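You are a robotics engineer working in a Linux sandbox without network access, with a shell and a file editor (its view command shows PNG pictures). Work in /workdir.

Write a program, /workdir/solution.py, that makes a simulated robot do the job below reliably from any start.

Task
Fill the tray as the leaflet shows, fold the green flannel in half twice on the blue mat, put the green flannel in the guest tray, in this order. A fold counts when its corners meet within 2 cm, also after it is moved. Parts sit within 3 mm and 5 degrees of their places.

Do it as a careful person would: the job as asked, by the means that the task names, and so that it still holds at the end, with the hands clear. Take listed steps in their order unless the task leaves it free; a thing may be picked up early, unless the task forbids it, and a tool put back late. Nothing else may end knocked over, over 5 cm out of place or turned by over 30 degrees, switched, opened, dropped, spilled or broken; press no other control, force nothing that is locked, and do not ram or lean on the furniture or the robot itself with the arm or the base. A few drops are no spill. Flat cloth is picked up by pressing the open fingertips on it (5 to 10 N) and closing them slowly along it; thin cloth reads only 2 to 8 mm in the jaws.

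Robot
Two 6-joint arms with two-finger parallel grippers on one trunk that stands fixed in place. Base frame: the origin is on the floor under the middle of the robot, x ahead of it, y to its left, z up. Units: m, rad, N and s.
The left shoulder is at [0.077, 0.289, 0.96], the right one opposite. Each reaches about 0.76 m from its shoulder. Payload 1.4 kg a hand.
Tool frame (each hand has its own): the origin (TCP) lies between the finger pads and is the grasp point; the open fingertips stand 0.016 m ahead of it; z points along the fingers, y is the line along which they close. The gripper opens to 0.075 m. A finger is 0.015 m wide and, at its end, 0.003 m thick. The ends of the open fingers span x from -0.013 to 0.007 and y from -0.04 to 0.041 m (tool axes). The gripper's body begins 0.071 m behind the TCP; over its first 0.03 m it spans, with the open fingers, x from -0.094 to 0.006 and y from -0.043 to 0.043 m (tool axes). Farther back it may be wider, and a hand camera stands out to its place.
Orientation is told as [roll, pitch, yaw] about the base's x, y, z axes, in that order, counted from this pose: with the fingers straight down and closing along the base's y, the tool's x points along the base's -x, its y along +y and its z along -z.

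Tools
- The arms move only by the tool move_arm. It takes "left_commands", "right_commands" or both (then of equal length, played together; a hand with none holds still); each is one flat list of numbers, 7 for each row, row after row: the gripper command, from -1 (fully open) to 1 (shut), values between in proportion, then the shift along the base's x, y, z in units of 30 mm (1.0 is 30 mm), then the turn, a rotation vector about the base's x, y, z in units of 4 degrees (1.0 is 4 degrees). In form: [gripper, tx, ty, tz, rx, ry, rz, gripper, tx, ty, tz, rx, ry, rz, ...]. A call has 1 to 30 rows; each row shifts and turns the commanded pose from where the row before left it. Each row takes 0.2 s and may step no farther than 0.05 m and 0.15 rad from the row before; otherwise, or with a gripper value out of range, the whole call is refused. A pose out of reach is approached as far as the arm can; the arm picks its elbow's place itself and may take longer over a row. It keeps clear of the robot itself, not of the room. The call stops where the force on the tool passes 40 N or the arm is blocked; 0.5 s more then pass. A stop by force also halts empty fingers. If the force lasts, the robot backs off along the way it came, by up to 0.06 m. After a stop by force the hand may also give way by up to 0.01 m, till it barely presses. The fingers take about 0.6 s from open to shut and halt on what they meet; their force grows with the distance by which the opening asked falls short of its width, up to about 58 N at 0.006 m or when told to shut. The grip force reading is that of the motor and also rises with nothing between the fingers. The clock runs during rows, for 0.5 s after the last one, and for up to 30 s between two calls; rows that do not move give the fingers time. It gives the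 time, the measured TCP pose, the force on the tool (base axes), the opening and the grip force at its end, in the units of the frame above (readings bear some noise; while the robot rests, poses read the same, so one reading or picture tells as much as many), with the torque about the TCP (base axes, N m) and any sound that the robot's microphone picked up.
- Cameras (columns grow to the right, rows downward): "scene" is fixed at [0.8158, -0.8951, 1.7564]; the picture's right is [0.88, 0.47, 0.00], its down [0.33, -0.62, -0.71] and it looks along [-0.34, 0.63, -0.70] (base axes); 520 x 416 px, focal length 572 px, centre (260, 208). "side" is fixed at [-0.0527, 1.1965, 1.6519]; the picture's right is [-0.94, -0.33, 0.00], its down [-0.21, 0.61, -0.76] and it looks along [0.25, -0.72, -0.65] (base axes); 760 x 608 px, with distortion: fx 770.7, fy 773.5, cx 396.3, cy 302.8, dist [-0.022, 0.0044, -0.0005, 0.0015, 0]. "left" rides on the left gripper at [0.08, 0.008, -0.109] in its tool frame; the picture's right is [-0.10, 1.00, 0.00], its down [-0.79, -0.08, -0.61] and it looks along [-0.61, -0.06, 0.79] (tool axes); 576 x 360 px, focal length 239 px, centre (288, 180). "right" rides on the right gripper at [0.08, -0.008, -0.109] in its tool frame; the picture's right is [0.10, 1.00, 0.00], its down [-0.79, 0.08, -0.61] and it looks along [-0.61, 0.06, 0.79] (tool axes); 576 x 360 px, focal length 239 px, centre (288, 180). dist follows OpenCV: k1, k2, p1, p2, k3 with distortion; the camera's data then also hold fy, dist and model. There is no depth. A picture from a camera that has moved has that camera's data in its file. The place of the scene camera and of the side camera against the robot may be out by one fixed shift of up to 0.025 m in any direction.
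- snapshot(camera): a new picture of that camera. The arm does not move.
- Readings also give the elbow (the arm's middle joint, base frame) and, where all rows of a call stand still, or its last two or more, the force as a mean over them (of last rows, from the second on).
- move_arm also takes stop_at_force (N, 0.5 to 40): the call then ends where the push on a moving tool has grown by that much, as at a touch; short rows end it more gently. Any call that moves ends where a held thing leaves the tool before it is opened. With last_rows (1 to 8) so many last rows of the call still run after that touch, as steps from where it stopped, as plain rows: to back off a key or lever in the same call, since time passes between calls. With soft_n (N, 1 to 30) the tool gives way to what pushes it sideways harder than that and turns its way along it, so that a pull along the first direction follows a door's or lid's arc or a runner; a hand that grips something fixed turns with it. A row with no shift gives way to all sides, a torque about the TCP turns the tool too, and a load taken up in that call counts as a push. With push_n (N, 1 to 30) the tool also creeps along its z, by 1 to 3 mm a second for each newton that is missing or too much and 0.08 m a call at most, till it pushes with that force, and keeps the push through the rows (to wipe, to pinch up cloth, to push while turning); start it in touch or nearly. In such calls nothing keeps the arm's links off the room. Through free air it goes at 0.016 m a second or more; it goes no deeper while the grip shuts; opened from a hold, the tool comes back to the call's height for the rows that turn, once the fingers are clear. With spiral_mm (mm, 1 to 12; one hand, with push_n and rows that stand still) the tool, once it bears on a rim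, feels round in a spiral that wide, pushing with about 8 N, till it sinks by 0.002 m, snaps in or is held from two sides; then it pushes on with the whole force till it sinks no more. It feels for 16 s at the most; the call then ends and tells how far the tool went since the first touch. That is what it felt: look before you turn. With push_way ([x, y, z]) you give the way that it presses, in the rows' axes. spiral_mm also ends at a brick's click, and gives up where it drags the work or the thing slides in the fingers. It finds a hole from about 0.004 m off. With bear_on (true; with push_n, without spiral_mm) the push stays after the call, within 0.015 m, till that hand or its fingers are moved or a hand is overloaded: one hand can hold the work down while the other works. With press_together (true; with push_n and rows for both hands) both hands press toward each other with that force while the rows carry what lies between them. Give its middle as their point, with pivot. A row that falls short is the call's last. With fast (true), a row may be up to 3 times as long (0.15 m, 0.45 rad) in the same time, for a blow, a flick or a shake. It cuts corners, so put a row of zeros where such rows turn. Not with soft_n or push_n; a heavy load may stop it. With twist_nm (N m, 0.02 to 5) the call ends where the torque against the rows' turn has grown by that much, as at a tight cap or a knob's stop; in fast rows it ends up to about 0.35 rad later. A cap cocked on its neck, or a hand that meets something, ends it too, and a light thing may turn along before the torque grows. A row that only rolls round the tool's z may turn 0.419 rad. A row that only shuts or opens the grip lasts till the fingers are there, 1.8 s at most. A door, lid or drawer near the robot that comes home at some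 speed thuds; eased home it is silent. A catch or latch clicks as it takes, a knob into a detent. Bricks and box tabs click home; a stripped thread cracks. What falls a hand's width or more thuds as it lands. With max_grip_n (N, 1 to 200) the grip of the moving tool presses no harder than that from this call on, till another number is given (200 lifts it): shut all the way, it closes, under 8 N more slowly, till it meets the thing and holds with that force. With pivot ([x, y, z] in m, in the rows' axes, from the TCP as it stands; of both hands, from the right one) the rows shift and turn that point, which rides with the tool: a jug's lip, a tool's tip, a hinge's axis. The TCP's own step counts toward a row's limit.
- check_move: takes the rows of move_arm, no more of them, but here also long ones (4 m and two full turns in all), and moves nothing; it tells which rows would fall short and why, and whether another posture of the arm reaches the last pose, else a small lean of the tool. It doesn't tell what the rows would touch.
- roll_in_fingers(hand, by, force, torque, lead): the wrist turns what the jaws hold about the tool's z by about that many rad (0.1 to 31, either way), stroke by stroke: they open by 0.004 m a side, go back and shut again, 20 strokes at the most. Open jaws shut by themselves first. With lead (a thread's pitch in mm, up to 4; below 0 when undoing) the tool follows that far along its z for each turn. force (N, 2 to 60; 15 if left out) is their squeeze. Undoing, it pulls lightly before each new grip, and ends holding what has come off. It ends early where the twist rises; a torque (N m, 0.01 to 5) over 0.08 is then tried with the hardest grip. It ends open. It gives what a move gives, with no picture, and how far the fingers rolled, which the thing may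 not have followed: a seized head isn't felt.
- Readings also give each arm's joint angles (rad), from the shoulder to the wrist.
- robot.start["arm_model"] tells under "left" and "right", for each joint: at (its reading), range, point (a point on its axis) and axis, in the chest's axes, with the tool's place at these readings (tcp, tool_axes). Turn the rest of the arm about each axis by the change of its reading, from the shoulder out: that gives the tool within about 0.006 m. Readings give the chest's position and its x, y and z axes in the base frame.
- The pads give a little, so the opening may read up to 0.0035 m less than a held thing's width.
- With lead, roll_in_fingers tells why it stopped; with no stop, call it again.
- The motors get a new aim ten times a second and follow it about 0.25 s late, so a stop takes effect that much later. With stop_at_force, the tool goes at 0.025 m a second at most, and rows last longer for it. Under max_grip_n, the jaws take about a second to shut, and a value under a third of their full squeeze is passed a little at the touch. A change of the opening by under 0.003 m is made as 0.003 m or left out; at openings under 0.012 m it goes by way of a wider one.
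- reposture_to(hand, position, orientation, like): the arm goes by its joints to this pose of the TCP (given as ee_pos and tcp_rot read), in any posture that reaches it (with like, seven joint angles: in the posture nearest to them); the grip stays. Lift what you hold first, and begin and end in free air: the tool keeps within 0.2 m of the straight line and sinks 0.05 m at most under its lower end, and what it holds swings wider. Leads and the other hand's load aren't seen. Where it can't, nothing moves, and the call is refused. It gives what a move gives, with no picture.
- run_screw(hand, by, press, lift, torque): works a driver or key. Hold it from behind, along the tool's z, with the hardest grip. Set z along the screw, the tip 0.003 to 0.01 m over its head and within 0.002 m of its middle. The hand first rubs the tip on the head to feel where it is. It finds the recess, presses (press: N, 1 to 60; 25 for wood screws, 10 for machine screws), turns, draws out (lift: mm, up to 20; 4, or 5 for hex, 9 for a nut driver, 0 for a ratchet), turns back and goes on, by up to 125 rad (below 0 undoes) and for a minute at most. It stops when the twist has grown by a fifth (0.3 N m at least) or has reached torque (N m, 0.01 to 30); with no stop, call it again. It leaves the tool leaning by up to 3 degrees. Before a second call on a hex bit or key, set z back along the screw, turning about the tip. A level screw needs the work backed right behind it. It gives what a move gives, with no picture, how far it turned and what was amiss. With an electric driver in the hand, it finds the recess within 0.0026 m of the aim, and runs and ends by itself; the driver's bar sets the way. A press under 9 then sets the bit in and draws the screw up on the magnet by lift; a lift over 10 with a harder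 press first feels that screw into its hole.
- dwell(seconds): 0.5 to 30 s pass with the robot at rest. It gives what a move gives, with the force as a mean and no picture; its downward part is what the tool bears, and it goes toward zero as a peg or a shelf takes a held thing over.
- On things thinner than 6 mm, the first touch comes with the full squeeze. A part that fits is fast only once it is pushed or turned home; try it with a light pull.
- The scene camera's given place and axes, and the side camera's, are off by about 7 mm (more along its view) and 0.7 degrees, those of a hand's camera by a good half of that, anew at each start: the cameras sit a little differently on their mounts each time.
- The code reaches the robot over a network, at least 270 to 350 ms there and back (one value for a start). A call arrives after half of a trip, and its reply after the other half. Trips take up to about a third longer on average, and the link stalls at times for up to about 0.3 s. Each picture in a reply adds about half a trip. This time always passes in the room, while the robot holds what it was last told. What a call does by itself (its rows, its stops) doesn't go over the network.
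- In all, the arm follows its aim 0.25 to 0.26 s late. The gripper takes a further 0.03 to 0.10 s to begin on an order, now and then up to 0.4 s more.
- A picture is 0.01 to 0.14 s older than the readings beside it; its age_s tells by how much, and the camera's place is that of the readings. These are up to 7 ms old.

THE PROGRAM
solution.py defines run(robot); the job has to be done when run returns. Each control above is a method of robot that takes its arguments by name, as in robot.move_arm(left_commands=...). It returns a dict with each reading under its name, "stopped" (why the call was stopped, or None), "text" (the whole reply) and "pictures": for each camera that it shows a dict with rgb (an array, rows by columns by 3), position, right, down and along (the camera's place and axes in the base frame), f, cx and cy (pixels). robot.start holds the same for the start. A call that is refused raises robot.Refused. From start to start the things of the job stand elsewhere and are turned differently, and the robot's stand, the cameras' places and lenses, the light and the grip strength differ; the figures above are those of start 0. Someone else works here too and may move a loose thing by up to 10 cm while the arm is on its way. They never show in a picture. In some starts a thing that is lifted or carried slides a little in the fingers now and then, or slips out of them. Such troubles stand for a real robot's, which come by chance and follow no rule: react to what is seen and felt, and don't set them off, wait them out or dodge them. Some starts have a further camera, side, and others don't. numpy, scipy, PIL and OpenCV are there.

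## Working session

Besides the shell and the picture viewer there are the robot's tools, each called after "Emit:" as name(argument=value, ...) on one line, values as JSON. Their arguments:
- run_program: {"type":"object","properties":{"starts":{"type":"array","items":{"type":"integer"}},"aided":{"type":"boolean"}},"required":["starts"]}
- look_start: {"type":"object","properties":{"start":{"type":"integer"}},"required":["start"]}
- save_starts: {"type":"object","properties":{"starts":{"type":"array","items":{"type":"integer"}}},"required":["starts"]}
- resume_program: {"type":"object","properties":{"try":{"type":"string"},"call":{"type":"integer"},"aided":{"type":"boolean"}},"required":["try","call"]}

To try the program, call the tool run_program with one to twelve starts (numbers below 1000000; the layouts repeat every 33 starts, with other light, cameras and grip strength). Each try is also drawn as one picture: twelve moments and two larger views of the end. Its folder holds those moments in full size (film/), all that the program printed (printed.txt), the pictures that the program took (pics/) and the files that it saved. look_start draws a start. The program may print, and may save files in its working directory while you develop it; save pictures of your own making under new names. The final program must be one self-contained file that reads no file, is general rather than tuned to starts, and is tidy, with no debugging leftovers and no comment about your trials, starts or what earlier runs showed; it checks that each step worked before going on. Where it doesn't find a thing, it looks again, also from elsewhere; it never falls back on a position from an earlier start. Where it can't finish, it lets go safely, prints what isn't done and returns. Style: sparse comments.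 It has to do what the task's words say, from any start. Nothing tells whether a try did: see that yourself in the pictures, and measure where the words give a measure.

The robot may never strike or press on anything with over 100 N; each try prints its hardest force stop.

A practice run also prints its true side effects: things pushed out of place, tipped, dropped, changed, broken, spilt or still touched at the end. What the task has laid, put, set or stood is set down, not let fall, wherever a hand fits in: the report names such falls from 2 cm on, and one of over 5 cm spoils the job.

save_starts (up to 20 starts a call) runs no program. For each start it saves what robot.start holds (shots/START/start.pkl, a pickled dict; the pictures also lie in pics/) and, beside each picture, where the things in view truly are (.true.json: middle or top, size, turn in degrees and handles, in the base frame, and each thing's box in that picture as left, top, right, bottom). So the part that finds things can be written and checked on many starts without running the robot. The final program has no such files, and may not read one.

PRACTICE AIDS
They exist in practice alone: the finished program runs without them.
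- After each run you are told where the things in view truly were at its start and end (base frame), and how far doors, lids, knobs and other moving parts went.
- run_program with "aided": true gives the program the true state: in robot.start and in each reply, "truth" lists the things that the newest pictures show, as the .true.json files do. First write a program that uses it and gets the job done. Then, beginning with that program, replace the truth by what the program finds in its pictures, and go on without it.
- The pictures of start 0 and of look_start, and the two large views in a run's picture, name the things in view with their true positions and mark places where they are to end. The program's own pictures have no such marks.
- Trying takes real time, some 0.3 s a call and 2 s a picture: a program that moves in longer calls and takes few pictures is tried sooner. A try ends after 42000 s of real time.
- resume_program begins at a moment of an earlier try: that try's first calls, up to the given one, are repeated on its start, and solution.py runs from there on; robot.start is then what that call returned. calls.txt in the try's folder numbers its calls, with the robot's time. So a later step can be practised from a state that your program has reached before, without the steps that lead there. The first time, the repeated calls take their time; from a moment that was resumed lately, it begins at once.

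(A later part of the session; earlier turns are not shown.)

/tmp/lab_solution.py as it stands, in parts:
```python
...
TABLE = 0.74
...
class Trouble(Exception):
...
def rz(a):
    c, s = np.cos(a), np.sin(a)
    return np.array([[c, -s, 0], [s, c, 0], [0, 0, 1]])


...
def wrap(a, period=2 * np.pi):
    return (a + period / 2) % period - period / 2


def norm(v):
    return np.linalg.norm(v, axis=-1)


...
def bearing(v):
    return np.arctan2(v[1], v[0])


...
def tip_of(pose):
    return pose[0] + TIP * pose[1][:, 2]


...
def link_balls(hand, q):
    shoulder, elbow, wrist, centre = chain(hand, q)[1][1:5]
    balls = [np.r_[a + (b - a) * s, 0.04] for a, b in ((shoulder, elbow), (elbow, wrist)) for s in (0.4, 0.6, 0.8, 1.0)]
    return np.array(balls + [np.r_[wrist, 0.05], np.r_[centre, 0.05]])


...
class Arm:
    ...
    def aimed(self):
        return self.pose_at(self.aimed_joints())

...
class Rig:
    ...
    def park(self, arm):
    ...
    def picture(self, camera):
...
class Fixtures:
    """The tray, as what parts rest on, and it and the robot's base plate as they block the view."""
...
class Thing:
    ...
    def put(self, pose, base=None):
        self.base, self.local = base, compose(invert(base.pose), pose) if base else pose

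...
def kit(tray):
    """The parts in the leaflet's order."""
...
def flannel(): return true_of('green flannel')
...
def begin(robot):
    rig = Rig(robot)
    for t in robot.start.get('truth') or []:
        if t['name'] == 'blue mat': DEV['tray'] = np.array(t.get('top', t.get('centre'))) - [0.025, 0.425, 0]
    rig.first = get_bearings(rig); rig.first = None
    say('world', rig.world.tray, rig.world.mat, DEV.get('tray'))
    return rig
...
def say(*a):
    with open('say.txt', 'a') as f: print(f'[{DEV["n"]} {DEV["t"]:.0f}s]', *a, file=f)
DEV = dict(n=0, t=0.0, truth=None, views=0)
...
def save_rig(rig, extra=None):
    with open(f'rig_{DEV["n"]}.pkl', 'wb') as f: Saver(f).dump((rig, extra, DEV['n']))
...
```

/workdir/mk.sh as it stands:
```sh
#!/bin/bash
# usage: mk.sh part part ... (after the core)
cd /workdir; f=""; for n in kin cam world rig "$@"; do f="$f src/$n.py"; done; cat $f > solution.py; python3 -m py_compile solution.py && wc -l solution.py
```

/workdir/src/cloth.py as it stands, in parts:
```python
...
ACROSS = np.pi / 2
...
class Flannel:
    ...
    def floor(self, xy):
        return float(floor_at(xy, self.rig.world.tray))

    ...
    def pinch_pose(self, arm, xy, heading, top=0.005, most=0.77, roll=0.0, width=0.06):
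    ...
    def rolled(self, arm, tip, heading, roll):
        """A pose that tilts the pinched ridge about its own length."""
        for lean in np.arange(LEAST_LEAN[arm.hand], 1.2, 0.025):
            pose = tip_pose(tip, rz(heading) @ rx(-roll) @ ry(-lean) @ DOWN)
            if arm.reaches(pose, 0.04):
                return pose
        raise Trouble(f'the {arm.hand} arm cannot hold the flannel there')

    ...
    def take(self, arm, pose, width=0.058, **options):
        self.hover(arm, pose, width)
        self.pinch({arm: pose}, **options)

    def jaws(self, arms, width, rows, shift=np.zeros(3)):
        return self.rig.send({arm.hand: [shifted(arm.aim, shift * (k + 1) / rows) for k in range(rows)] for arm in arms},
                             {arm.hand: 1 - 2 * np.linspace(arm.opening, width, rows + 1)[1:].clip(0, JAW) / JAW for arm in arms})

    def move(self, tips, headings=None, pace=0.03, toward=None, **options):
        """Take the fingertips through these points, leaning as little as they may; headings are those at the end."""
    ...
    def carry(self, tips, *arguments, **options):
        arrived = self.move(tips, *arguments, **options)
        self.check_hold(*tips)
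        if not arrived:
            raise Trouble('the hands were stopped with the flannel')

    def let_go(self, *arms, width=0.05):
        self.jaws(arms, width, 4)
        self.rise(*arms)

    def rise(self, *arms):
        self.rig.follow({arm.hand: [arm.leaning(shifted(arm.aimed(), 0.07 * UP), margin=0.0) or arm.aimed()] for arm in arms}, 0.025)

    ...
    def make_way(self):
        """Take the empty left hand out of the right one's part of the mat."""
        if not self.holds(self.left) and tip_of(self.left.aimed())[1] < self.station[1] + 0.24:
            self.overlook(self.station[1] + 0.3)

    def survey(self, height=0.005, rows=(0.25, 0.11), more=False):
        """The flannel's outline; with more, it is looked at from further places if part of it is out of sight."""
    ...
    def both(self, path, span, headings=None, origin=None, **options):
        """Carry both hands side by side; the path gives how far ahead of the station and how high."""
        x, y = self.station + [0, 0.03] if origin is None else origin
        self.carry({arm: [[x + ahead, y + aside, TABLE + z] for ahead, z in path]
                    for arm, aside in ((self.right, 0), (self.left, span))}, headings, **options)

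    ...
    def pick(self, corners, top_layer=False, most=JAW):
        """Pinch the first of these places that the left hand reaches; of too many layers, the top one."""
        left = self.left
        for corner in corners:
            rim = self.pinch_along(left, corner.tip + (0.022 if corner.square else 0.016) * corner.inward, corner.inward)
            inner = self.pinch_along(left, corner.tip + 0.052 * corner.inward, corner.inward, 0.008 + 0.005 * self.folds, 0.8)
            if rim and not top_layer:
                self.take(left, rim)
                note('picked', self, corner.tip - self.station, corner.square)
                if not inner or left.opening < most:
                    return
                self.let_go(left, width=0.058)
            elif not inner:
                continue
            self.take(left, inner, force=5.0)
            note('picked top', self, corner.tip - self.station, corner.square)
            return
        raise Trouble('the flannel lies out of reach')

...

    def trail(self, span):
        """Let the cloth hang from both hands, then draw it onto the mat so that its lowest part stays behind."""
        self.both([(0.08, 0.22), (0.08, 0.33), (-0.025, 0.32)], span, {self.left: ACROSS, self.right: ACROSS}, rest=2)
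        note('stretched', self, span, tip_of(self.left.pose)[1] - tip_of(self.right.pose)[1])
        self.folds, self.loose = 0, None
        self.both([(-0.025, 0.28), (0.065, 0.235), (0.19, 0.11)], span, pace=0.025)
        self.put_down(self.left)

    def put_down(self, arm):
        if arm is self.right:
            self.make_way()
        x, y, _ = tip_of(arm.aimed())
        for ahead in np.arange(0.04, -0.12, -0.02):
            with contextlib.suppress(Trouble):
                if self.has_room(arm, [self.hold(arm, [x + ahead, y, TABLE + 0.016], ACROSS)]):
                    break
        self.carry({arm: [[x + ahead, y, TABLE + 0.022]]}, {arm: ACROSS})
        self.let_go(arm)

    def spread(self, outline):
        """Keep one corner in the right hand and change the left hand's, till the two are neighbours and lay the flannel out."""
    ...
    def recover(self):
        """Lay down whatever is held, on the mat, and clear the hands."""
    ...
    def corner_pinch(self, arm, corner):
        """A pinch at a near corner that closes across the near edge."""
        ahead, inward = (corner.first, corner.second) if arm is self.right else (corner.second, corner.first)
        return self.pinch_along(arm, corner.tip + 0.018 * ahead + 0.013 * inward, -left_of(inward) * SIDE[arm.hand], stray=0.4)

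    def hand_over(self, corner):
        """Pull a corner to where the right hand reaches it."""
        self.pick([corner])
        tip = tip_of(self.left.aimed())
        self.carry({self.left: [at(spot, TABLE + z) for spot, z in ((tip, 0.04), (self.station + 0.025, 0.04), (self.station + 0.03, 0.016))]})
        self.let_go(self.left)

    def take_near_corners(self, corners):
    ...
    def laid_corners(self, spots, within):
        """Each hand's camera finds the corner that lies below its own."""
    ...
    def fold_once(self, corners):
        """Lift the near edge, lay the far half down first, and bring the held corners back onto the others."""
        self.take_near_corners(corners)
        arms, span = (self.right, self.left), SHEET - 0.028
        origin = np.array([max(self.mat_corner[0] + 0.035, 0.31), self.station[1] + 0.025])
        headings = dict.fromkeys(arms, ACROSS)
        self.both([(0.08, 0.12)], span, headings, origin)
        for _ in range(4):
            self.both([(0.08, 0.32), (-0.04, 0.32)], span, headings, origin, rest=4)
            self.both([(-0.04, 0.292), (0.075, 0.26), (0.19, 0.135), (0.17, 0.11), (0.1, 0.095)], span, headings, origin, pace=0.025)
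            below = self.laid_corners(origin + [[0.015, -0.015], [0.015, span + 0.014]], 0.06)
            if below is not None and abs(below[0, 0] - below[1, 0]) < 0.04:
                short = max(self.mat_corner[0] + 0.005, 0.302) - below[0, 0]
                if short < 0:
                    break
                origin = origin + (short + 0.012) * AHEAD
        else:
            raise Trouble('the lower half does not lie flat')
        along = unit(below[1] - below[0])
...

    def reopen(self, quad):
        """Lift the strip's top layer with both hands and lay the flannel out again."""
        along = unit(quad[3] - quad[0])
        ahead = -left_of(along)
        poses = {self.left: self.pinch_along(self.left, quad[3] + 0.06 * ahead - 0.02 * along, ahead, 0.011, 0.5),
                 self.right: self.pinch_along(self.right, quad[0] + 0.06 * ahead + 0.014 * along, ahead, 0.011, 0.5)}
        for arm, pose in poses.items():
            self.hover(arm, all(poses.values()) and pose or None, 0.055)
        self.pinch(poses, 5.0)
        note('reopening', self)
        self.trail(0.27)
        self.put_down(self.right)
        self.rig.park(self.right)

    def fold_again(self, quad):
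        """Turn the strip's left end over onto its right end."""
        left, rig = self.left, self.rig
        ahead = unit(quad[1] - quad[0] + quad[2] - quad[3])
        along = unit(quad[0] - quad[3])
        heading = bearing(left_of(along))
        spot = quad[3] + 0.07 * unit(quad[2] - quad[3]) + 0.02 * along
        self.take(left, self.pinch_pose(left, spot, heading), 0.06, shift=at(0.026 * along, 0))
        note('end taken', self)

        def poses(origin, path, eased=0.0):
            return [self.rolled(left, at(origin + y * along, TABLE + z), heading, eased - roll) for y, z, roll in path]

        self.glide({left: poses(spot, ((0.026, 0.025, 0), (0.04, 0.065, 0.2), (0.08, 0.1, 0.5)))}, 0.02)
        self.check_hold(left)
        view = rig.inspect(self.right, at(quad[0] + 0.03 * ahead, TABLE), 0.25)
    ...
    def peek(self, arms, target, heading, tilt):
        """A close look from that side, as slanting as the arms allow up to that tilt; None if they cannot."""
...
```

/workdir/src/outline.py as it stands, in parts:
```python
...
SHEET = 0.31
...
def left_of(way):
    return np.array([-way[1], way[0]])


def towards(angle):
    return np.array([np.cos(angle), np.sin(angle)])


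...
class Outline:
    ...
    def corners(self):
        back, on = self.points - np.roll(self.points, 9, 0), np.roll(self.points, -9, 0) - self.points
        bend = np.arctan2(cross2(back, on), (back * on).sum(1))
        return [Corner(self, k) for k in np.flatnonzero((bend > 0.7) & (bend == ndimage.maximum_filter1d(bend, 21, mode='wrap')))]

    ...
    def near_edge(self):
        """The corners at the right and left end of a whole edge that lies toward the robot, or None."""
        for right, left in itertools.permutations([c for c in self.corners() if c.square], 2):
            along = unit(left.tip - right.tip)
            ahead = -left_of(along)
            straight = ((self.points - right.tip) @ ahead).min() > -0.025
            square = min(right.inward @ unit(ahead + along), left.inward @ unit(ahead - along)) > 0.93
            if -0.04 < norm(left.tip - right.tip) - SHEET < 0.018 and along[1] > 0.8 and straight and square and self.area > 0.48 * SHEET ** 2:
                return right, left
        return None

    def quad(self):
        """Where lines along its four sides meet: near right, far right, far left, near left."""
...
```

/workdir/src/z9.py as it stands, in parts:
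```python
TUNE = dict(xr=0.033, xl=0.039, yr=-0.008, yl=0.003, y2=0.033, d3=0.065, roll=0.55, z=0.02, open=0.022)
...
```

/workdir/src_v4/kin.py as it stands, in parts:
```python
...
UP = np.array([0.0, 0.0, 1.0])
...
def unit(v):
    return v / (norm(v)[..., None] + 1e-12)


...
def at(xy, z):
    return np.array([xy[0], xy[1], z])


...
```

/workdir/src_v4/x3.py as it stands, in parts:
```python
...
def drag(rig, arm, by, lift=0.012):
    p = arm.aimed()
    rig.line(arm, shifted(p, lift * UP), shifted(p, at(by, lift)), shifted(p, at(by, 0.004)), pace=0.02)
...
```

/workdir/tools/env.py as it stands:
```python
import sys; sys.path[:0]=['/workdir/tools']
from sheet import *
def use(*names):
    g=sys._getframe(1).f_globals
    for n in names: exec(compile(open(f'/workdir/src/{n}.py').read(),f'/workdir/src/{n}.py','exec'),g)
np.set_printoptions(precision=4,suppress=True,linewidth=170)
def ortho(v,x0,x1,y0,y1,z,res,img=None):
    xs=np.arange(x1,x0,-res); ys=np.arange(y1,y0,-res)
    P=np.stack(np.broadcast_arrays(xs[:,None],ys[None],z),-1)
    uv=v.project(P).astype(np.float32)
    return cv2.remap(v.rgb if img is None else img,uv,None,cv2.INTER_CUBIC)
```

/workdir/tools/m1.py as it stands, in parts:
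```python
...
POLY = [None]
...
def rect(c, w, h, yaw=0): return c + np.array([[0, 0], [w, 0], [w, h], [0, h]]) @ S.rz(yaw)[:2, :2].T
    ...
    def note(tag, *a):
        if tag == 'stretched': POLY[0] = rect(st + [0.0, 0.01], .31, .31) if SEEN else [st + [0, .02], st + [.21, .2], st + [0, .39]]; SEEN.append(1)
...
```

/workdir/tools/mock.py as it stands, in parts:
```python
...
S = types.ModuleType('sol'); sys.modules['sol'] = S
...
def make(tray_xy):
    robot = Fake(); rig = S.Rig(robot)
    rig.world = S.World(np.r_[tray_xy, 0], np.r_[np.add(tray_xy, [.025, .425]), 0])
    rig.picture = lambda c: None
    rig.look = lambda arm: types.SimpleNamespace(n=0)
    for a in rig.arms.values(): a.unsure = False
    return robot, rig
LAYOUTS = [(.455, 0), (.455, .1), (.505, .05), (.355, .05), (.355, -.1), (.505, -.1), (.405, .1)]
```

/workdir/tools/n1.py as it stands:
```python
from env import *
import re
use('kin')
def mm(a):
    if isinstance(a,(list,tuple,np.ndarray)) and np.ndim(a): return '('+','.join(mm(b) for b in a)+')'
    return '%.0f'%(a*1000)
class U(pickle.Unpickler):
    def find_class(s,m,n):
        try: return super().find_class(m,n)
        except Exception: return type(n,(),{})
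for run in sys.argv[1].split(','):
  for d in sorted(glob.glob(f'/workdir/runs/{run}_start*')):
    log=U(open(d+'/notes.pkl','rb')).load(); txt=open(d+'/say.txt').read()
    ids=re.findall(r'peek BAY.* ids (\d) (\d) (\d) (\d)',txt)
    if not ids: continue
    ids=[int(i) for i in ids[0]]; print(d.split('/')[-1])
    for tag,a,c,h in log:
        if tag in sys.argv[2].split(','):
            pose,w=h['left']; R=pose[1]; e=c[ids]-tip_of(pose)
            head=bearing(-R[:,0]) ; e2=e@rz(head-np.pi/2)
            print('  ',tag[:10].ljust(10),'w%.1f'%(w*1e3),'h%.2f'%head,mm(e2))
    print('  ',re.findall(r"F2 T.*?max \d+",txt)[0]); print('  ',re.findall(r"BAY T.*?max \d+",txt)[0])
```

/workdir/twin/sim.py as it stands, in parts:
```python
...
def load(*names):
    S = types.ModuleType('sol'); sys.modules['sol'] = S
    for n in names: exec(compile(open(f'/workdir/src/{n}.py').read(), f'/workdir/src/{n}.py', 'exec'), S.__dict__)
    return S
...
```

```bash
cd /workdir/tools && cat > n4.py <<'EOF'
exec(open('n1.py').read().split('for run in')[0])
for run in sys.argv[1].split(','):
  for d in sorted(glob.glob(f'/workdir/runs/{run}_start*')):
    log=U(open(d+'/notes.pkl','rb')).load(); txt=open(d+'/say.txt').read()
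    res=re.findall(r"F1 T-B (\S+) T'-B' (\S+) B moved (\S+)",txt); j=0
    for k,(tag,a,c,h) in enumerate(log):
        if tag=='near taken': c0,h0=c,h
        if tag=='down' and j<len(res):
            R,L=tip_of(h['right'][0]),tip_of(h['left'][0]); r,l=norm(c-R).argmin(),norm(c-L).argmin()
            br,bl=(2*r-l)%4,(2*l-r)%4
            lean=np.arccos(-h0['right'][0][1][2,2])
            print(d.split('/')[-1][9:].ljust(3),'ln%.2f'%lean,'R w%.1f>%.1f'%(h0['right'][1]*1e3,h['right'][1]*1e3),mm(c0[r]-tip_of(h0['right'][0])).ljust(14),mm(c[r]-R).ljust(14),'tip-B',mm(R-c[br]).ljust(12),'=>',res[j][0].ljust(12),'| L w%.1f'%(h['left'][1]*1e3),mm(c0[l]-tip_of(h0['left'][0])).ljust(12),mm(c[l]-L).ljust(13),mm(L-c[bl]).ljust(12),'=>',res[j][1].ljust(12),res[j][2]); j+=1
EOF
python3 n4.py 045,046; cat mock.py m1.py | head -90
```

```text
20  ln0.53 R w3.9>3.9 (-1,-24,13)    (-14,-20,13)   tip-B (36,14,17)   => (-1,1,12)    | L w4.5 (-6,2,3)     (-7,3,2)      (41,-15,16)  => (-1,-12,6)   ((-3,-4),(-3,-1))
27  ln0.63 R w4.3>4.3 (0,-30,-2)     (-4,-27,1)     tip-B (30,13,9)    => (20,3,3)     | L w4.0 (1,6,1)      (-1,6,2)      (37,-14,15)  => (2,-4,6)     ((1,-3),(1,-0))
0   ln0.51 R w4.7>4.7 (-0,-15,9)     (-8,-13,7)     tip-B (33,13,21)   => (12,-2,5)    | L w3.7 (-3,10,2)    (-2,10,0)     (39,-10,15)  => (-5,-7,6)    ((-1,-2),(-0,0))
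10  ln0.49 R w6.3>5.8 (4,-15,0)      (-1,-12,1)     tip-B (34,8,18)    => (23,-4,10)   | L w6.6 (-6,5,15)    (-12,5,11)    (42,-10,17)  => (-6,-15,13)  ((-4,1),(-2,-0))
10  ln0.35 R w4.1>3.9 (2,-14,-1)     (-3,-12,-3)    tip-B (37,5,14)    => (14,-3,4)    | L w3.6 (-2,7,-0)    (-4,8,0)      (41,-9,17)   => (5,-5,6)     ((-2,1),(-2,-0))
11  ln0.57 R w5.1>4.8 (2,-16,4)      (-4,-13,3)     tip-B (33,7,17)    => (7,0,9)      | L w3.8 (1,7,1)      (2,8,0)       (34,-14,17)  => (-4,-6,5)    ((-2,-3),(4,-0))
15  ln0.55 R w6.1>5.8 (-1,-16,1)     (-5,-16,-0)    tip-B (31,7,14)    => (10,-5,4)    | L w4.1 (-2,10,1)    (-3,10,0)     (37,-18,9)   => (-9,-7,5)    ((-7,-0),(-2,2))
2   ln0.35 R w4.3>4.3 (-1,-13,6)     (-4,-13,3)     tip-B (34,14,15)   => (1,-2,5)     | L w4.0 (-2,10,1)    (-4,9,-1)     (40,-8,19)   => (-5,-4,6)    ((-3,-4),(-3,-1))
20  ln0.43 R w3.1>2.8 (-1,-4,-2)     (-3,-3,-3)     tip-B (35,12,21)   => (16,8,7)     | L w6.2 (-6,10,1)    (-7,11,0)     (45,-8,17)   => (3,-5,6)     ((-0,-7),(-5,-3))
27  ln0.59 R w3.6>3.6 (2,-18,3)      (-7,-16,5)     tip-B (29,13,12)   => (4,-1,5)     | L w4.0 (-0,9,7)     (-4,9,5)      (35,-15,15)  => (-16,-10,1)  ((2,-4),(2,-1))
27  ln0.68 R w4.0>4.0 (2,-19,3)      (-7,-20,3)     tip-B (35,9,19)    => (4,-2,6)     | L w4.0 (0,7,5)      (-4,8,3)      (31,-2,17)   => (-12,-8,2)   ((-2,-1),(2,4))
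5   ln0.71 R w6.1>5.1 (0,-7,12)      (-9,-0,12)     tip-B (35,8,13)    => (21,5,18)    | L w4.0 (3,7,0)      (1,8,-1)      (34,-8,17)   => (1,-2,6)     ((-9,-1),(4,-3))
5   ln0.77 R w4.8>4.6 (0,-13,3)      (-6,-10,5)     tip-B (35,8,16)    => (4,-1,6)     | L w4.0 (1,9,-0)     (-0,8,-1)     (37,-14,16)  => (-5,-9,5)    ((-4,-3),(1,1))
6   ln0.36 R w5.5>5.1 (-0,-12,9)     (-5,-11,5)     tip-B (32,10,21)   => (9,3,7)      | L w6.4 (0,9,10)     (-5,9,6)      (36,-16,11)  => (-4,-4,14)   ((1,-2),(2,-1))
6   ln0.59 R w3.6>3.0 (2,-4,11)      (-2,-10,2)     tip-B (33,13,19)   => (39,6,5)     | L w3.8 (-0,12,-0)   (0,12,-2)     (38,-10,17)  => (20,-1,6)    ((0,-3),(-0,-3))
8   ln0.36 R w3.6>3.4 (0,3,18)       (-11,5,16)     tip-B (37,9,14)    => (8,0,19)     | L w3.8 (-1,6,3)     (-4,6,2)      (39,-14,16)  => (1,-8,6)     ((-2,-1),(-0,1))
9   ln0.35 R w7.0>7.0 (-0,-16,0)     (-3,-16,-4)    tip-B (32,10,15)   => (2,2,5)      | L w6.0 (0,8,7)      (-4,7,5)      (39,-9,17)   => (-8,-4,5)    ((-12,-4),(-0,-2))
"""kinematic stand-in for the robot, to catch errors and reach problems offline"""
import sys, os, pickle, types, numpy as np
os.makedirs('/tmp/mock', exist_ok=True); os.chdir('/tmp/mock')
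if os.path.exists('say.txt'): os.remove('say.txt')
S = types.ModuleType('sol'); sys.modules['sol'] = S
exec(compile(open('/workdir/solution.py').read(), '/workdir/solution.py', 'exec'), S.__dict__)
from scipy.spatial.transform import Rotation as Rot
class Fake:
    class Refused(Exception): pass
    def __init__(s):
        s.pose = {h: S.PARKED[h] for h in S.SIDE}; s.open = {h: .075 for h in S.SIDE}; s.t = 0; s.trace = []
        s.start = pickle.load(open('/workdir/shots/0/start.pkl', 'rb')); s.start.update(s.reply())
    def reply(s):
        r = dict(t=s.t, stopped=None, text='')
        for h, (p, R) in s.pose.items():
            q = S.ik(h, (p, R)); assert q is not None, 'out of reach'
            r.update({h + '_joint angles': np.insert(q, 2, 0), h + '_ee_pos': p, h + '_tcp_rot': Rot.from_matrix(R @ S.DOWN).as_euler('xyz'),
                      h + '_opening': s.open[h], h + '_contact_force': [0, 0, 0]})
        return r
    def move_arm(s, left_commands=None, right_commands=None, **kw):
        n = len(left_commands or right_commands) // 7
        for k in range(n):
            for h, c in (('left', left_commands), ('right', right_commands)):
                if c:
                    row = np.array(c[7 * k:7 * k + 7]); assert abs(row[0]) <= 1, row
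                    s.pose[h] = S.nudged(s.pose[h], row[1:] * np.repeat([.03, np.radians(4)], 3)); s.open[h] = max(.075 * (1 - row[0]) / 2, .004)
            s.trace.append((dict(s.pose), dict(s.open)))
        s.t += .2 * n + .9
        return s.reply()
    def reposture_to(s, hand, position, orientation): return s.reply()
    def dwell(s, seconds): s.t += seconds; return s.reply()
def make(tray_xy):
    robot = Fake(); rig = S.Rig(robot)
    rig.world = S.World(np.r_[tray_xy, 0], np.r_[np.add(tray_xy, [.025, .425]), 0])
    rig.picture = lambda c: None
    rig.look = lambda arm: types.SimpleNamespace(n=0)
    for a in rig.arms.values(): a.unsure = False
    return robot, rig
LAYOUTS = [(.455, 0), (.455, .1), (.505, .05), (.355, .05), (.355, -.1), (.505, -.1), (.405, .1)]
from mock import *
import traceback, cv2, time
POLY = [None]
def fake_map(views, points):
    o = points[0, 0, :2]; m = np.zeros(points.shape[:2], np.uint8)
    cv2.fillPoly(m, [np.round((np.array(POLY[0]) - o) / .002 * 16).astype(np.int32)[:, ::-1]], 1, shift=4)
    return m, np.zeros(m.shape, bool)
S.cloth_map = fake_map
def rect(c, w, h, yaw=0): return c + np.array([[0, 0], [w, 0], [w, h], [0, h]]) @ S.rz(yaw)[:2, :2].T
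for L in [LAYOUTS[int(a)] for a in sys.argv[1:]] or LAYOUTS:
    robot, rig = make(L); S.fake_fill(rig); f = S.Flannel(rig); print(L, f.station.round(3), f.mat_corner.round(3))
    st = f.station; SEEN = []
    def note(tag, *a):
        if tag == 'stretched': POLY[0] = rect(st + [0.0, 0.01], .31, .31) if SEEN else [st + [0, .02], st + [.21, .2], st + [0, .39]]; SEEN.append(1)
    S.note = note
    def t(name, fn):
        t0, c0 = robot.t, time.process_time()
        try: r = fn(); print('  ', name, 'ok %.0fs cpu %.1f' % (robot.t - t0, time.process_time() - c0)) if os.environ.get('V') else 0; return r
        except S.Trouble as e:
            print('  ', name, 'TROUBLE', e, [(x.name, x.lineno) for x in traceback.extract_tb(e.__traceback__)[2:6]]); f.recover()
    def peeks(arm, spot, heading):
        out = []
        for off, tilt in ((0, 0.15), (0.8, 0.9), (0, 1.0), (-0.8, 0.9)):
            target = S.at(spot, .752)
            if f.peek([arm], target, heading + off, tilt):
                d = target - S.carry(arm.aimed(), [.08, 0, -.109]); out.append('%.2f/%.2f' % (np.arccos(-S.unit(d)[2]), S.norm(d)))
            else: out.append(None)
        print('   peeks', arm.hand, *out)
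    w = S.TRAIL_WAY; n = S.left_of(w)
    POLY[0] = [st - .0 * w, st + .24 * w - .09 * n, st + .40 * w, st + .24 * w + .09 * n]
    o = t('survey', f.survey)
    t('spread', lambda: f.spread(o))
    POLY[0] = rect(st + [0.0, 0.01], .31, .31)
    o = t('survey', f.survey); ends = o.near_edge(); assert ends
    t('hand_over', lambda: f.hand_over(ends[0]))
    x = max(f.mat_corner[0] + 0.035, 0.31) + float(os.environ.get('X', .025))
    POLY[0] = rect(np.array([x, st[1] + .01]), .31, .31)
    t('fold_once', lambda: f.fold_once(ends)); t('peeks', lambda: peeks(f.left, POLY[0][3], -np.pi / 4)); t('peeks', lambda: peeks(f.right, POLY[0][0], np.pi / 4)); rig.park(f.right)
    for dx, dy, yaw in ((0, 0, 0), (.02, .02, .06), (-.025, -.02, -.08)):
        q = rect(np.array([x + dx, st[1] + .01 + dy]), .158, .31, yaw); POLY[0] = q
        f.survey(); t(f'reopen {dx}', lambda: f.reopen(q))
        t(f'fold_again {dx}', lambda: f.fold_again(q))
        q = rect(q[0], .158, .158, yaw); POLY[0] = q
        if not dx: f.make_way(); t('peeks', lambda: peeks(f.right, q[0], np.pi / 4)); rig.park(f.right)
        t(f'stow {dx}', lambda: f.stow(q))
    POLY[0] = rect(np.array(L) + S.BAY - .079, .158, .158)
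    o = t('survey', lambda: f.survey(.022, (L[1] - st[1] - .02,)))
    t('peeks', lambda: peeks(f.left, POLY[0][3], -np.pi / 4))
    t('take out', lambda: (f.pick(o.grips(lambda s: -2 * S.norm(s - f.loose)), True), print('   out', (S.tip_of(f.left.pose)[:2] - POLY[0][3]).round(3)), f.lay_tail(st)))
```

```bash
cd /workdir && cp -r src src_v5
python3 - <<'EOF'
import re
p='/workdir/src/cloth.py'; s=open(p).read()
# top-layer pinch eases off while closing
s=s.replace("""            self.take(left, inner, force=5.0)
""","""            self.take(left, inner, force=5.0, shift=TUNE['ease'] * UP)
""")
s=s.replace("0.008 + 0.005 * self.folds, 0.8)","0.005 + 0.006 * 2 ** self.folds - 0.003, 0.8)")
old=s[s.index("    def trail(self, span):"):s.index("    def put_down(self, arm):")]
new='''    def lay(self, span, hang, origin=None):
        """Let the cloth hang from both hands, then draw it onto the mat so that its lowest part stays behind."""
        start, headings = TUNE['start'], {self.left: ACROSS + TUNE['tl'], self.right: ACROSS + TUNE['tr']}
        self.both([(0.08, 0.22), (0.08, 0.325), (start, 0.32)], span, headings, origin, rest=3)
        note('stretched', self, span, tip_of(self.left.pose)[1] - tip_of(self.right.pose)[1])
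        self.folds, self.loose = 0, None
        self.both([(start, hang + 0.012), (start + 0.03, hang - 0.008), (0.07, hang - 0.026)], span, None, origin, pace=0.025)
        self.both([(0.19, hang - 0.15)], span, dict.fromkeys(headings, ACROSS), origin, pace=0.025)

    def trail(self, span):
        self.lay(span, 0.26)
        self.put_down(self.left)

'''
s=s.replace(old,new)
s=s.replace("""        for ahead in np.arange(0.04, -0.12, -0.02):""","""        for ahead in np.arange(0.08 if arm is self.left else 0.04, -0.12, -0.02):""")
old=s[s.index("        headings = dict.fromkeys(arms, ACROSS)\n"):s.index("            below = self.laid_corners(")]
new='''        self.both([(0.08, 0.12)], span, dict.fromkeys(arms, ACROSS), origin)
        for _ in range(4):
            self.lay(span, 0.285, origin)
            self.both([(0.17, 0.11), (0.1, 0.095)], span, None, origin, pace=0.025)
'''
s=s.replace(old,new)
old=s[s.index("    def reopen(self, quad):"):s.index("    def fold_again(self, quad):")]
s=s.replace(old,'')
s=s.replace("""        spot = quad[3] + 0.07 * unit(quad[2] - quad[3]) + 0.02 * along
        self.take(left, self.pinch_pose(left, spot, heading), 0.06, shift=at(0.026 * along, 0))""","""        spot = quad[3] + 0.07 * unit(quad[2] - quad[3]) + (TUNE['w2'] / 2 - 0.01) * along
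        self.take(left, self.pinch_pose(left, spot, heading, roll=-TUNE['roll2']), TUNE['w2'], shift=at((TUNE['w2'] / 2 - 0.004) * along, 0))""")
open(p,'w').write(s)
p='/workdir/src/outline.py'; s=open(p).read()
s=s.replace("""            straight = ((self.points - right.tip) @ ahead).min() > -0.025
""","""            gaps = norm(self.points[:, None] - np.linspace(right.tip, left.tip, 9)).min(0)
            straight = ((self.points - right.tip) @ ahead).min() > -0.025 and gaps.max() < 0.025
""")
open(p,'w').write(s)
EOF
grep -n "def tool_rot" -A6 src/kin.py; grep -n "def rx" -A3 src/kin.py; grep -n "def tip_pose" -A4 src/kin.py
```

```text
116:def tool_rot(heading, lean, spin=0.0):
117-    """Fingers down, leaning forward along the heading, then spun about their own line."""
118-    return rz(heading) @ ry(-lean) @ rz(spin) @ DOWN
119-
120-
121-def tip_of(pose):
122-    return pose[0] + TIP * pose[1][:, 2]
23:def rx(a):
24-    c, s = np.cos(a), np.sin(a)
25-    return np.array([[1, 0, 0], [0, c, -s], [0, s, c]])
26-
125:def tip_pose(tip, R):
126-    return np.asarray(tip, float) - TIP * R[:, 2], R
127-
128-
129-def arm_base(hand):
```

```bash
cd /workdir && sed -i "s/roll=-TUNE\['roll2'\]/roll=TUNE['roll2']/" src/cloth.py && cat > src/z10.py <<'EOF'

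TUNE = dict(xr=0.033, xl=0.039, yr=-0.008, yl=0.003, y2=0.036, d3=0.045, roll=0.55, z=0.02, open=0.022,
            start=-0.075, tr=-0.4, tl=0.2, ease=0.012, w2=0.06, roll2=0.15)
RNG = np.random.default_rng(1)
def rel(rig, ids):
    c = corners(rig)[ids]
    return mm(c[1:, :2] - c[0, :2]) + ' z' + mm(c[:, 2] - TABLE) + ' max ' + mm(norm(c[:, None, :2] - c[:, :2]).max())
def worst(rig):
    c = corners(rig)[:, :2]; return norm(c[:, None] - c).max()
def peeks(f, arm, spot, heading, tag, ids, ways):
    target = at(spot, f.floor(spot + 0.02 * towards(heading)) + 0.012); ns = []
    for off, tilt in ways:
        v = f.peek([arm], target, heading + off, tilt); ns.append(v and v.n)
    say('peek', tag, *ns, 'ids', *ids)
class Lab(Flannel):
    tests = {0.26: 1, 0.285: 1}
    def bottoms(self):
        self.rig.picture('scene')
        if not flannel(): return None
        c = corners(self.rig); R, L = tip_of(self.right.pose), tip_of(self.left.pose); r, l = norm(c - R).argmin(), norm(c - L).argmin()
        if (r - l) % 2 == 0 or max(norm(c[r] - R), norm(c[l] - L)) > 0.04: return None
        return c[(2 * r - l) % 4] - at(R, TABLE), c[(2 * l - r) % 4] - at(L, TABLE), L - R
    def lay(self, span, hang, origin=None):
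        Flannel.lay(self, span, hang, origin)
        b = self.bottoms()
        def tell(b): say('LAY', mm(hang), TUNE['start'], TUNE['tr'], TUNE['tl'], mm(b[0] + [.19, 0, 0]), mm(b[1] + [.19, 0, 0]), mm(norm(b[1] + b[2] - b[0])))
        if b is None: return
        tell(b)
        if not self.tests[hang]: return
        self.tests[hang] -= 1; keep = dict(TUNE)
        good = abs(norm(b[1] + b[2] - b[0]) - SHEET) < 0.008
        try:
            for start, tr, tl in ((-0.025, 0, 0), (-0.075, 0, 0), (-0.025, -0.4, 0.2), (-0.075, -0.8, 0.0), (-0.075, 0.35, -0.2), (-0.075, -0.4, 0.2)):
                TUNE.update(start=start, tr=tr, tl=tl)
                Flannel.lay(self, span, hang, origin); b = self.bottoms()
                if b is None: break
                tell(b)
        finally: TUNE.update(keep)
    def edge_pinch(self, spot, out, top, roll, width):
        for sign in sorted((1, -1), key=lambda s: abs(wrap(bearing(-s * left_of(out)) - 0.7))):
            heading = bearing(-sign * left_of(out))
            pose = self.pinch_pose(self.left, spot, heading, top, roll=sign * roll, width=width)
            if pose: return pose, heading, sign
        raise Trouble('no edge pinch')
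    def hop(self, quad, style, release, width):
        left = self.left
        ahead = unit(quad[1] - quad[0] + quad[2] - quad[3]); along = left_of(ahead); more = 0.0
        out, rim = dict(near=(-ahead, quad[0] + 0.045 * along), close=(-ahead, quad[0] + 0.028 * along), far=(ahead, (quad[1] + quad[2]) / 2), spine=(along, (quad[2] + quad[3]) / 2),
                        apex=(unit(ahead + along), quad[2] - 0.004 * (ahead + along)))[style]
        if style == 'apex': more = 0.05
        spot = rim - (width / 2 - 0.0115) * out
        pose, heading, sign = self.edge_pinch(spot, out, 0.011, 0.2, width)
        shift = width / 2 - 0.0075
        self.take(left, pose, width, force=8.0, shift=at(-shift * out, 0))
        note('packet taken', self)
        w = left.opening
        self.carry({left: [at(spot - x * out, TABLE + z) for x, z in ((shift, 0.045), (0.06 + more / 2, 0.12), (0.08 + more / 2, 0.18 + more))]}, pace=0.02)
        centre = np.maximum(self.station + [0.1, 0.1], [0.4, 0])
        turn_by = -bearing(ahead); R = rz(turn_by)[:2, :2]; out2 = R @ out
        origin = centre + ((rim - quad.mean(0)) @ left_of(out)) * left_of(out2)
        path = ((-0.094 - more / 2, 0.175 + more), (-0.094 - more / 2, 0.135 + more), (-0.051 - more / 2, 0.115 + more), (-0.001 + more / 3, 0.065), (0.014 + more / 2, 0.04))
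        points = [at(origin + a * out2, TABLE + z) for a, z in path]
        self.carry({left: points[:1]}, {left: heading + turn_by}, pace=0.025, rest=2)
        note('over bay', self)
        self.carry({left: points[1:]}, pace=0.015)
        end = origin + (0.018 + more / 2) * out2
        if release == 'rolled':
            def glide(*path): self.glide({left: [self.rolled(left, at(end + a * out2, TABLE + z), heading + turn_by, 0.55 * sign) for a, z in path]}, 0.012)
            glide((0.004, 0.03)); self.jaws([left], left.opening + 0.02, 4); glide((0.039, 0.038), (0.046, 0.056))
            self.move({left: [at(tip_of(left.aimed()), TABLE + 0.1)]})
        else:
            self.carry({left: [at(end + 0.006 * out2 * (release == 'high'), TABLE + (0.022 if release == 'plain' else 0.042))]}, pace=0.015)
            self.let_go(left, width=0.06)
        return w, centre
    def relay(self, quad, B):
        left = self.left
        ahead = unit(quad[1] - quad[0] + quad[2] - quad[3]); along = left_of(ahead); heading = bearing(ahead)
        spot = quad[0] + 0.06 * ahead + 0.022 * along
        self.take(left, self.pinch_pose(left, spot, heading, 0.02), 0.06, force=4.0, shift=at(0.026 * along, 0))
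        note('top half taken', self); w = left.opening
        end = B + 0.055 * ahead + 0.04 * along
        def glide(*path): self.glide({left: [self.rolled(left, at(end + a * along, TABLE + z), heading, -roll) for a, z, roll in path]}, 0.015)
        glide((0.025, 0.05, 0), (0.04, 0.085, 0.3), (0.012, 0.055, 0.55), (0, 0.034, 0.55))
        self.jaws([left], left.opening + 0.018, 4)
        glide((-0.035, 0.042, 0.55), (-0.04, 0.06, 0.55)); self.rise(left)
        return w

def one_round(f, ends):
    rig = f.rig
    below = f.fold_once(ends)
    held = [a for a in DEV['log'] if a[0] == 'down'][-1]
    T, T2 = (norm(held[2] - tip_of(held[3][h][0])).argmin() for h in ('right', 'left'))
    ids = [(2 * T - T2) % 4, T, (2 * T2 - T) % 4, T2]
    ways = ((0, 0.15), (0.5, 0.8))
    peeks(f, f.left, below[1], -np.pi / 4, 'F1', ids[2:], ways)
    peeks(f, f.right, below[0], np.pi / 4, 'F1', ids[:2], ways)
    rig.park(f.right)
    q = f.survey(0.008).quad()
    c = corners(rig)[ids]; say('F1 T-B', mm(c[1] - c[0]), "T'-B'", mm(c[3] - c[2]), 'B moved', mm(c[[0, 2], :2] - below), 'quad', mm(q - c[0, :2]))
    if max(norm((c[1] - c[0])[:2]), norm((c[3] - c[2])[:2])) > 0.026: return
    save_rig(rig, DEV['tray'])
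    TUNE['roll2'], TUNE['w2'] = [(0.15, 0.06), (0.15, 0.06), (0.25, 0.06), (0.15, 0.072)][RNG.integers(4)]
    f.fold_again(q)
    def measure(tag, y):
        q = f.survey(0.014, (y - f.station[1] - 0.06,)).quad(); say(tag, rel(rig, ids), 'quad', mm(q - corners(rig)[ids[0], :2]))
        f.loose = q[0]
        if RNG.random() < 0.6:
            f.make_way(); peeks(f, f.right, q[0], np.pi / 4, 'F2', ids, [(0, 0.15), (RNG.uniform(0.2, 0.8), 0.9), (RNG.uniform(-0.8, -0.1), 0.9)][RNG.integers(2):]); rig.park(f.right)
        return q
    q = measure(f"F2 {TUNE['roll2']} {TUNE['w2']}", q[0][1] + 0.08)
    relays = 0
    for k in range(8):
        c = corners(rig)[ids]; before = rel(rig, ids)
        if worst(rig) > 0.045 or DEV['t'] > UNTIL + 60: return
        if relays < 2 and (np.ptp(c[:, 1]) > 0.019 or c[:, 2].max() > TABLE + 0.042):
            relays += 1; w = f.relay(q, c[0, :2])
            q = measure(f'RELAY w{w * 1e3:.1f} {before} =>', q[0][1] + 0.08); continue
        if worst(rig) > 0.034: return
        style = RNG.choice(['near', 'close', 'far', 'spine', 'apex'], p=[.34, .14, .26, .14, .12])
        release = RNG.choice(['plain', 'high', 'rolled']) if style in ('near', 'close') else 'plain'
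        width = float(RNG.choice([0.075, 0.062])) if style in ('near', 'close') else 0.075
        try: w, centre = f.hop(q, style, release, width)
        except Trouble as e:
            say('hop failed', style, e)
            if 'no edge' in str(e): continue
            raise
        q = measure(f'HOP {style} {release} {mm(width)} w{w * 1e3:.1f} {before} =>', centre[1])
UNTIL = 1150
def cloth_lab(rig):
    global RNG
    f = Lab(rig)
    RNG = np.random.default_rng(int(rig.world.tray[0] * 1e6))
    say('station', f.station, f.mat_corner)
    tries, o = 0, None
    while DEV['t'] < UNTIL:
        try:
            if o is None or not o.near_edge(): o = f.survey(0.005 + 0.005 * f.folds, more=True)
            ends = o.near_edge(); note('SURVEY', f, ends and [c.tip - f.station for c in ends], o.area / SHEET ** 2)
            if ends is None or tries > 2 or f.folds:
                tries = 0; o = f.spread(o); continue
            tries += 1; o = None
            if not f.corner_pinch(f.right, ends[0]):
                f.hand_over(ends[0]); note('handed over', f); continue
            one_round(f, ends); tries = 0
        except Trouble as e:
            note('TROUBLE', f, str(e), [t.name for t in traceback.extract_tb(e.__traceback__)[1:5]]); o = None
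            with contextlib.suppress(Trouble): f.recover()
def fake_fill(rig):
    tray = Fixtures(rig.world)
    for part in kit(tray):
        part.put(part.seat, tray); rig.things.append(part)
    return rig
def run(robot):
    cloth_lab(fake_fill(begin(robot)))
EOF
./mk.sh setup parts plan outline cloth z0 z10 dev && cd tools && cat > m2.py <<'EOF'
exec(open('/workdir/tools/m1.py').read().split('for L in')[0])
for L in [LAYOUTS[int(a)] for a in sys.argv[1:]] or LAYOUTS:
    robot, rig = make(L); S.fake_fill(rig); f = S.Lab(rig); print(L, f.station.round(3), f.mat_corner.round(3))
    st = f.station; SEEN = []; f.bottoms = lambda: None
    def note(tag, *a):
        if tag == 'stretched':
            print('    ', [(h, S.tip_of(a.pose).round(3), round(np.arccos(-a.pose[1][2,2]),2)) for h, a in rig.arms.items()], 'links', S.norm(S.link_balls('left', f.left.q)[:, None, :3] - S.link_balls('right', f.right.q)[:, :3]).min().round(3)) if os.environ.get('V') else 0
            if len(SEEN)<2: POLY[0] = rect(st + [0.0, 0.01], .31, .31) if SEEN else [st + [0, .02], st + [.21, .2], st + [0, .39]]; SEEN.append(1)
    S.note = note
    def t(name, fn):
        t0, c0 = robot.t, time.process_time()
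        try: r = fn(); print('  ', name, 'ok %.0fs cpu %.1f' % (robot.t - t0, time.process_time() - c0)) if os.environ.get('V') else 0; return r
        except S.Trouble as e:
            print('  ', name, 'TROUBLE', e, [(x.name, x.lineno) for x in traceback.extract_tb(e.__traceback__)[2:6]]); f.recover()
    w = S.TRAIL_WAY; n = S.left_of(w)
    POLY[0] = [st - .0 * w, st + .24 * w - .09 * n, st + .40 * w, st + .24 * w + .09 * n]
    o = t('survey', f.survey)
    t('spread', lambda: f.spread(o))
    POLY[0] = rect(st + [0.0, 0.01], .31, .31)
    o = t('survey', f.survey); ends = o.near_edge(); assert ends
    x = max(f.mat_corner[0] + 0.035, 0.31) + .025
    f.take_near_corners(ends)
    for start, tr, tl in ((-0.025, 0, 0), (-0.075, 0, 0), (-0.025, -0.4, 0.2), (-0.075, -0.8, 0.0), (-0.075, 0.35, -0.2), (-0.075, -0.4, 0.2)):
        S.TUNE.update(start=start, tr=tr, tl=tl); t(f'lay {start} {tr}', lambda: f.lay(.228, .26))
    f.recover()
    POLY[0] = rect(np.array([x, st[1] + .01]), .31, .31)
    t('fold_once', lambda: f.fold_once(ends)); rig.park(f.right)
    q = rect(np.array([x, st[1] + .01]), .158, .31); POLY[0] = q
    for r2, w2 in (.25, .06), (.15, .072):
        S.TUNE.update(roll2=r2, w2=w2); f.survey(); t('fold_again', lambda: f.fold_again(q))
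    q = rect(q[0], .158, .158); POLY[0] = q
    t('relay', lambda: f.relay(q, q[0]))
    for style, release in ('near', 'rolled'), ('close', 'high'), ('far', 'plain'), ('spine', 'plain'), ('apex', 'plain'):
        f.survey(.014, (.03,)); t(style, lambda: f.hop(q, style, release, .075))
EOF
(V=1 python3 m2.py 1 2>&1 | cut -c1-220 | head -50) & (python3 m2.py 3 2 2>&1 | cut -c1-220 | head -30) ; wait
```

```text
2470 solution.py
(0.455, 0.1) [0.295 0.257] [0.27  0.245]
   survey ok 8s cpu 0.2
     [('left', array([0.22 , 0.562, 1.06 ]), np.float64(0.22)), ('right', array([0.221, 0.287, 1.06 ]), np.float64(0.9))] links 0.203
     [('left', array([0.22 , 0.515, 1.06 ]), np.float64(0.22)), ('right', array([0.221, 0.287, 1.06 ]), np.float64(0.9))] links 0.185
   spread ok 122s cpu 2.4
   survey ok 7s cpu 0.2
     [('left', array([0.27 , 0.515, 1.06 ]), np.float64(0.22)), ('right', array([0.271, 0.287, 1.06 ]), np.float64(0.92))] links 0.2
   lay -0.025 0 ok 10s cpu 0.2
     [('left', array([0.22 , 0.515, 1.06 ]), np.float64(0.22)), ('right', array([0.221, 0.287, 1.06 ]), np.float64(0.9))] links 0.172
   lay -0.075 0 ok 10s cpu 0.3
     [('left', array([0.27 , 0.515, 1.06 ]), np.float64(0.22)), ('right', array([0.271, 0.287, 1.06 ]), np.float64(0.95))] links 0.216
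   lay -0.025 -0.4 ok 10s cpu 0.2
     [('left', array([0.22 , 0.515, 1.06 ]), np.float64(0.22)), ('right', array([0.221, 0.287, 1.06 ]), np.float64(0.87))] links 0.2
   lay -0.075 -0.8 ok 12s cpu 0.3
     [('left', array([0.22 , 0.515, 1.06 ]), np.float64(0.22)), ('right', array([0.221, 0.287, 1.06 ]), np.float64(0.87))] links 0.163
   lay -0.075 0.35 ok 10s cpu 0.3
     [('left', array([0.22 , 0.515, 1.06 ]), np.float64(0.22)), ('right', array([0.221, 0.287, 1.06 ]), np.float64(0.9))] links 0.185
   lay -0.075 -0.4 ok 10s cpu 0.3
     [('left', array([0.22 , 0.515, 1.06 ]), np.float64(0.22)), ('right', array([0.221, 0.287, 1.06 ]), np.float64(0.9))] links 0.185
     [('left', array([0.235, 0.564, 1.06 ]), np.float64(0.22)), ('right', array([0.236, 0.282, 1.06 ]), np.float64(0.9))] links 0.216
   fold_once ok 44s cpu 0.7
   fold_again ok 37s cpu 0.4
   fold_again ok 37s cpu 0.4
   relay ok 21s cpu 0.1
   near ok 32s cpu 0.2
   close ok 27s cpu 0.2
   far ok 27s cpu 0.2
   spine ok 26s cpu 0.2
   apex ok 28s cpu 0.2
(0.355, 0.05) [0.295 0.247] [0.17  0.195]
(0.505, 0.05) [0.348 0.215] [0.32  0.195]
```

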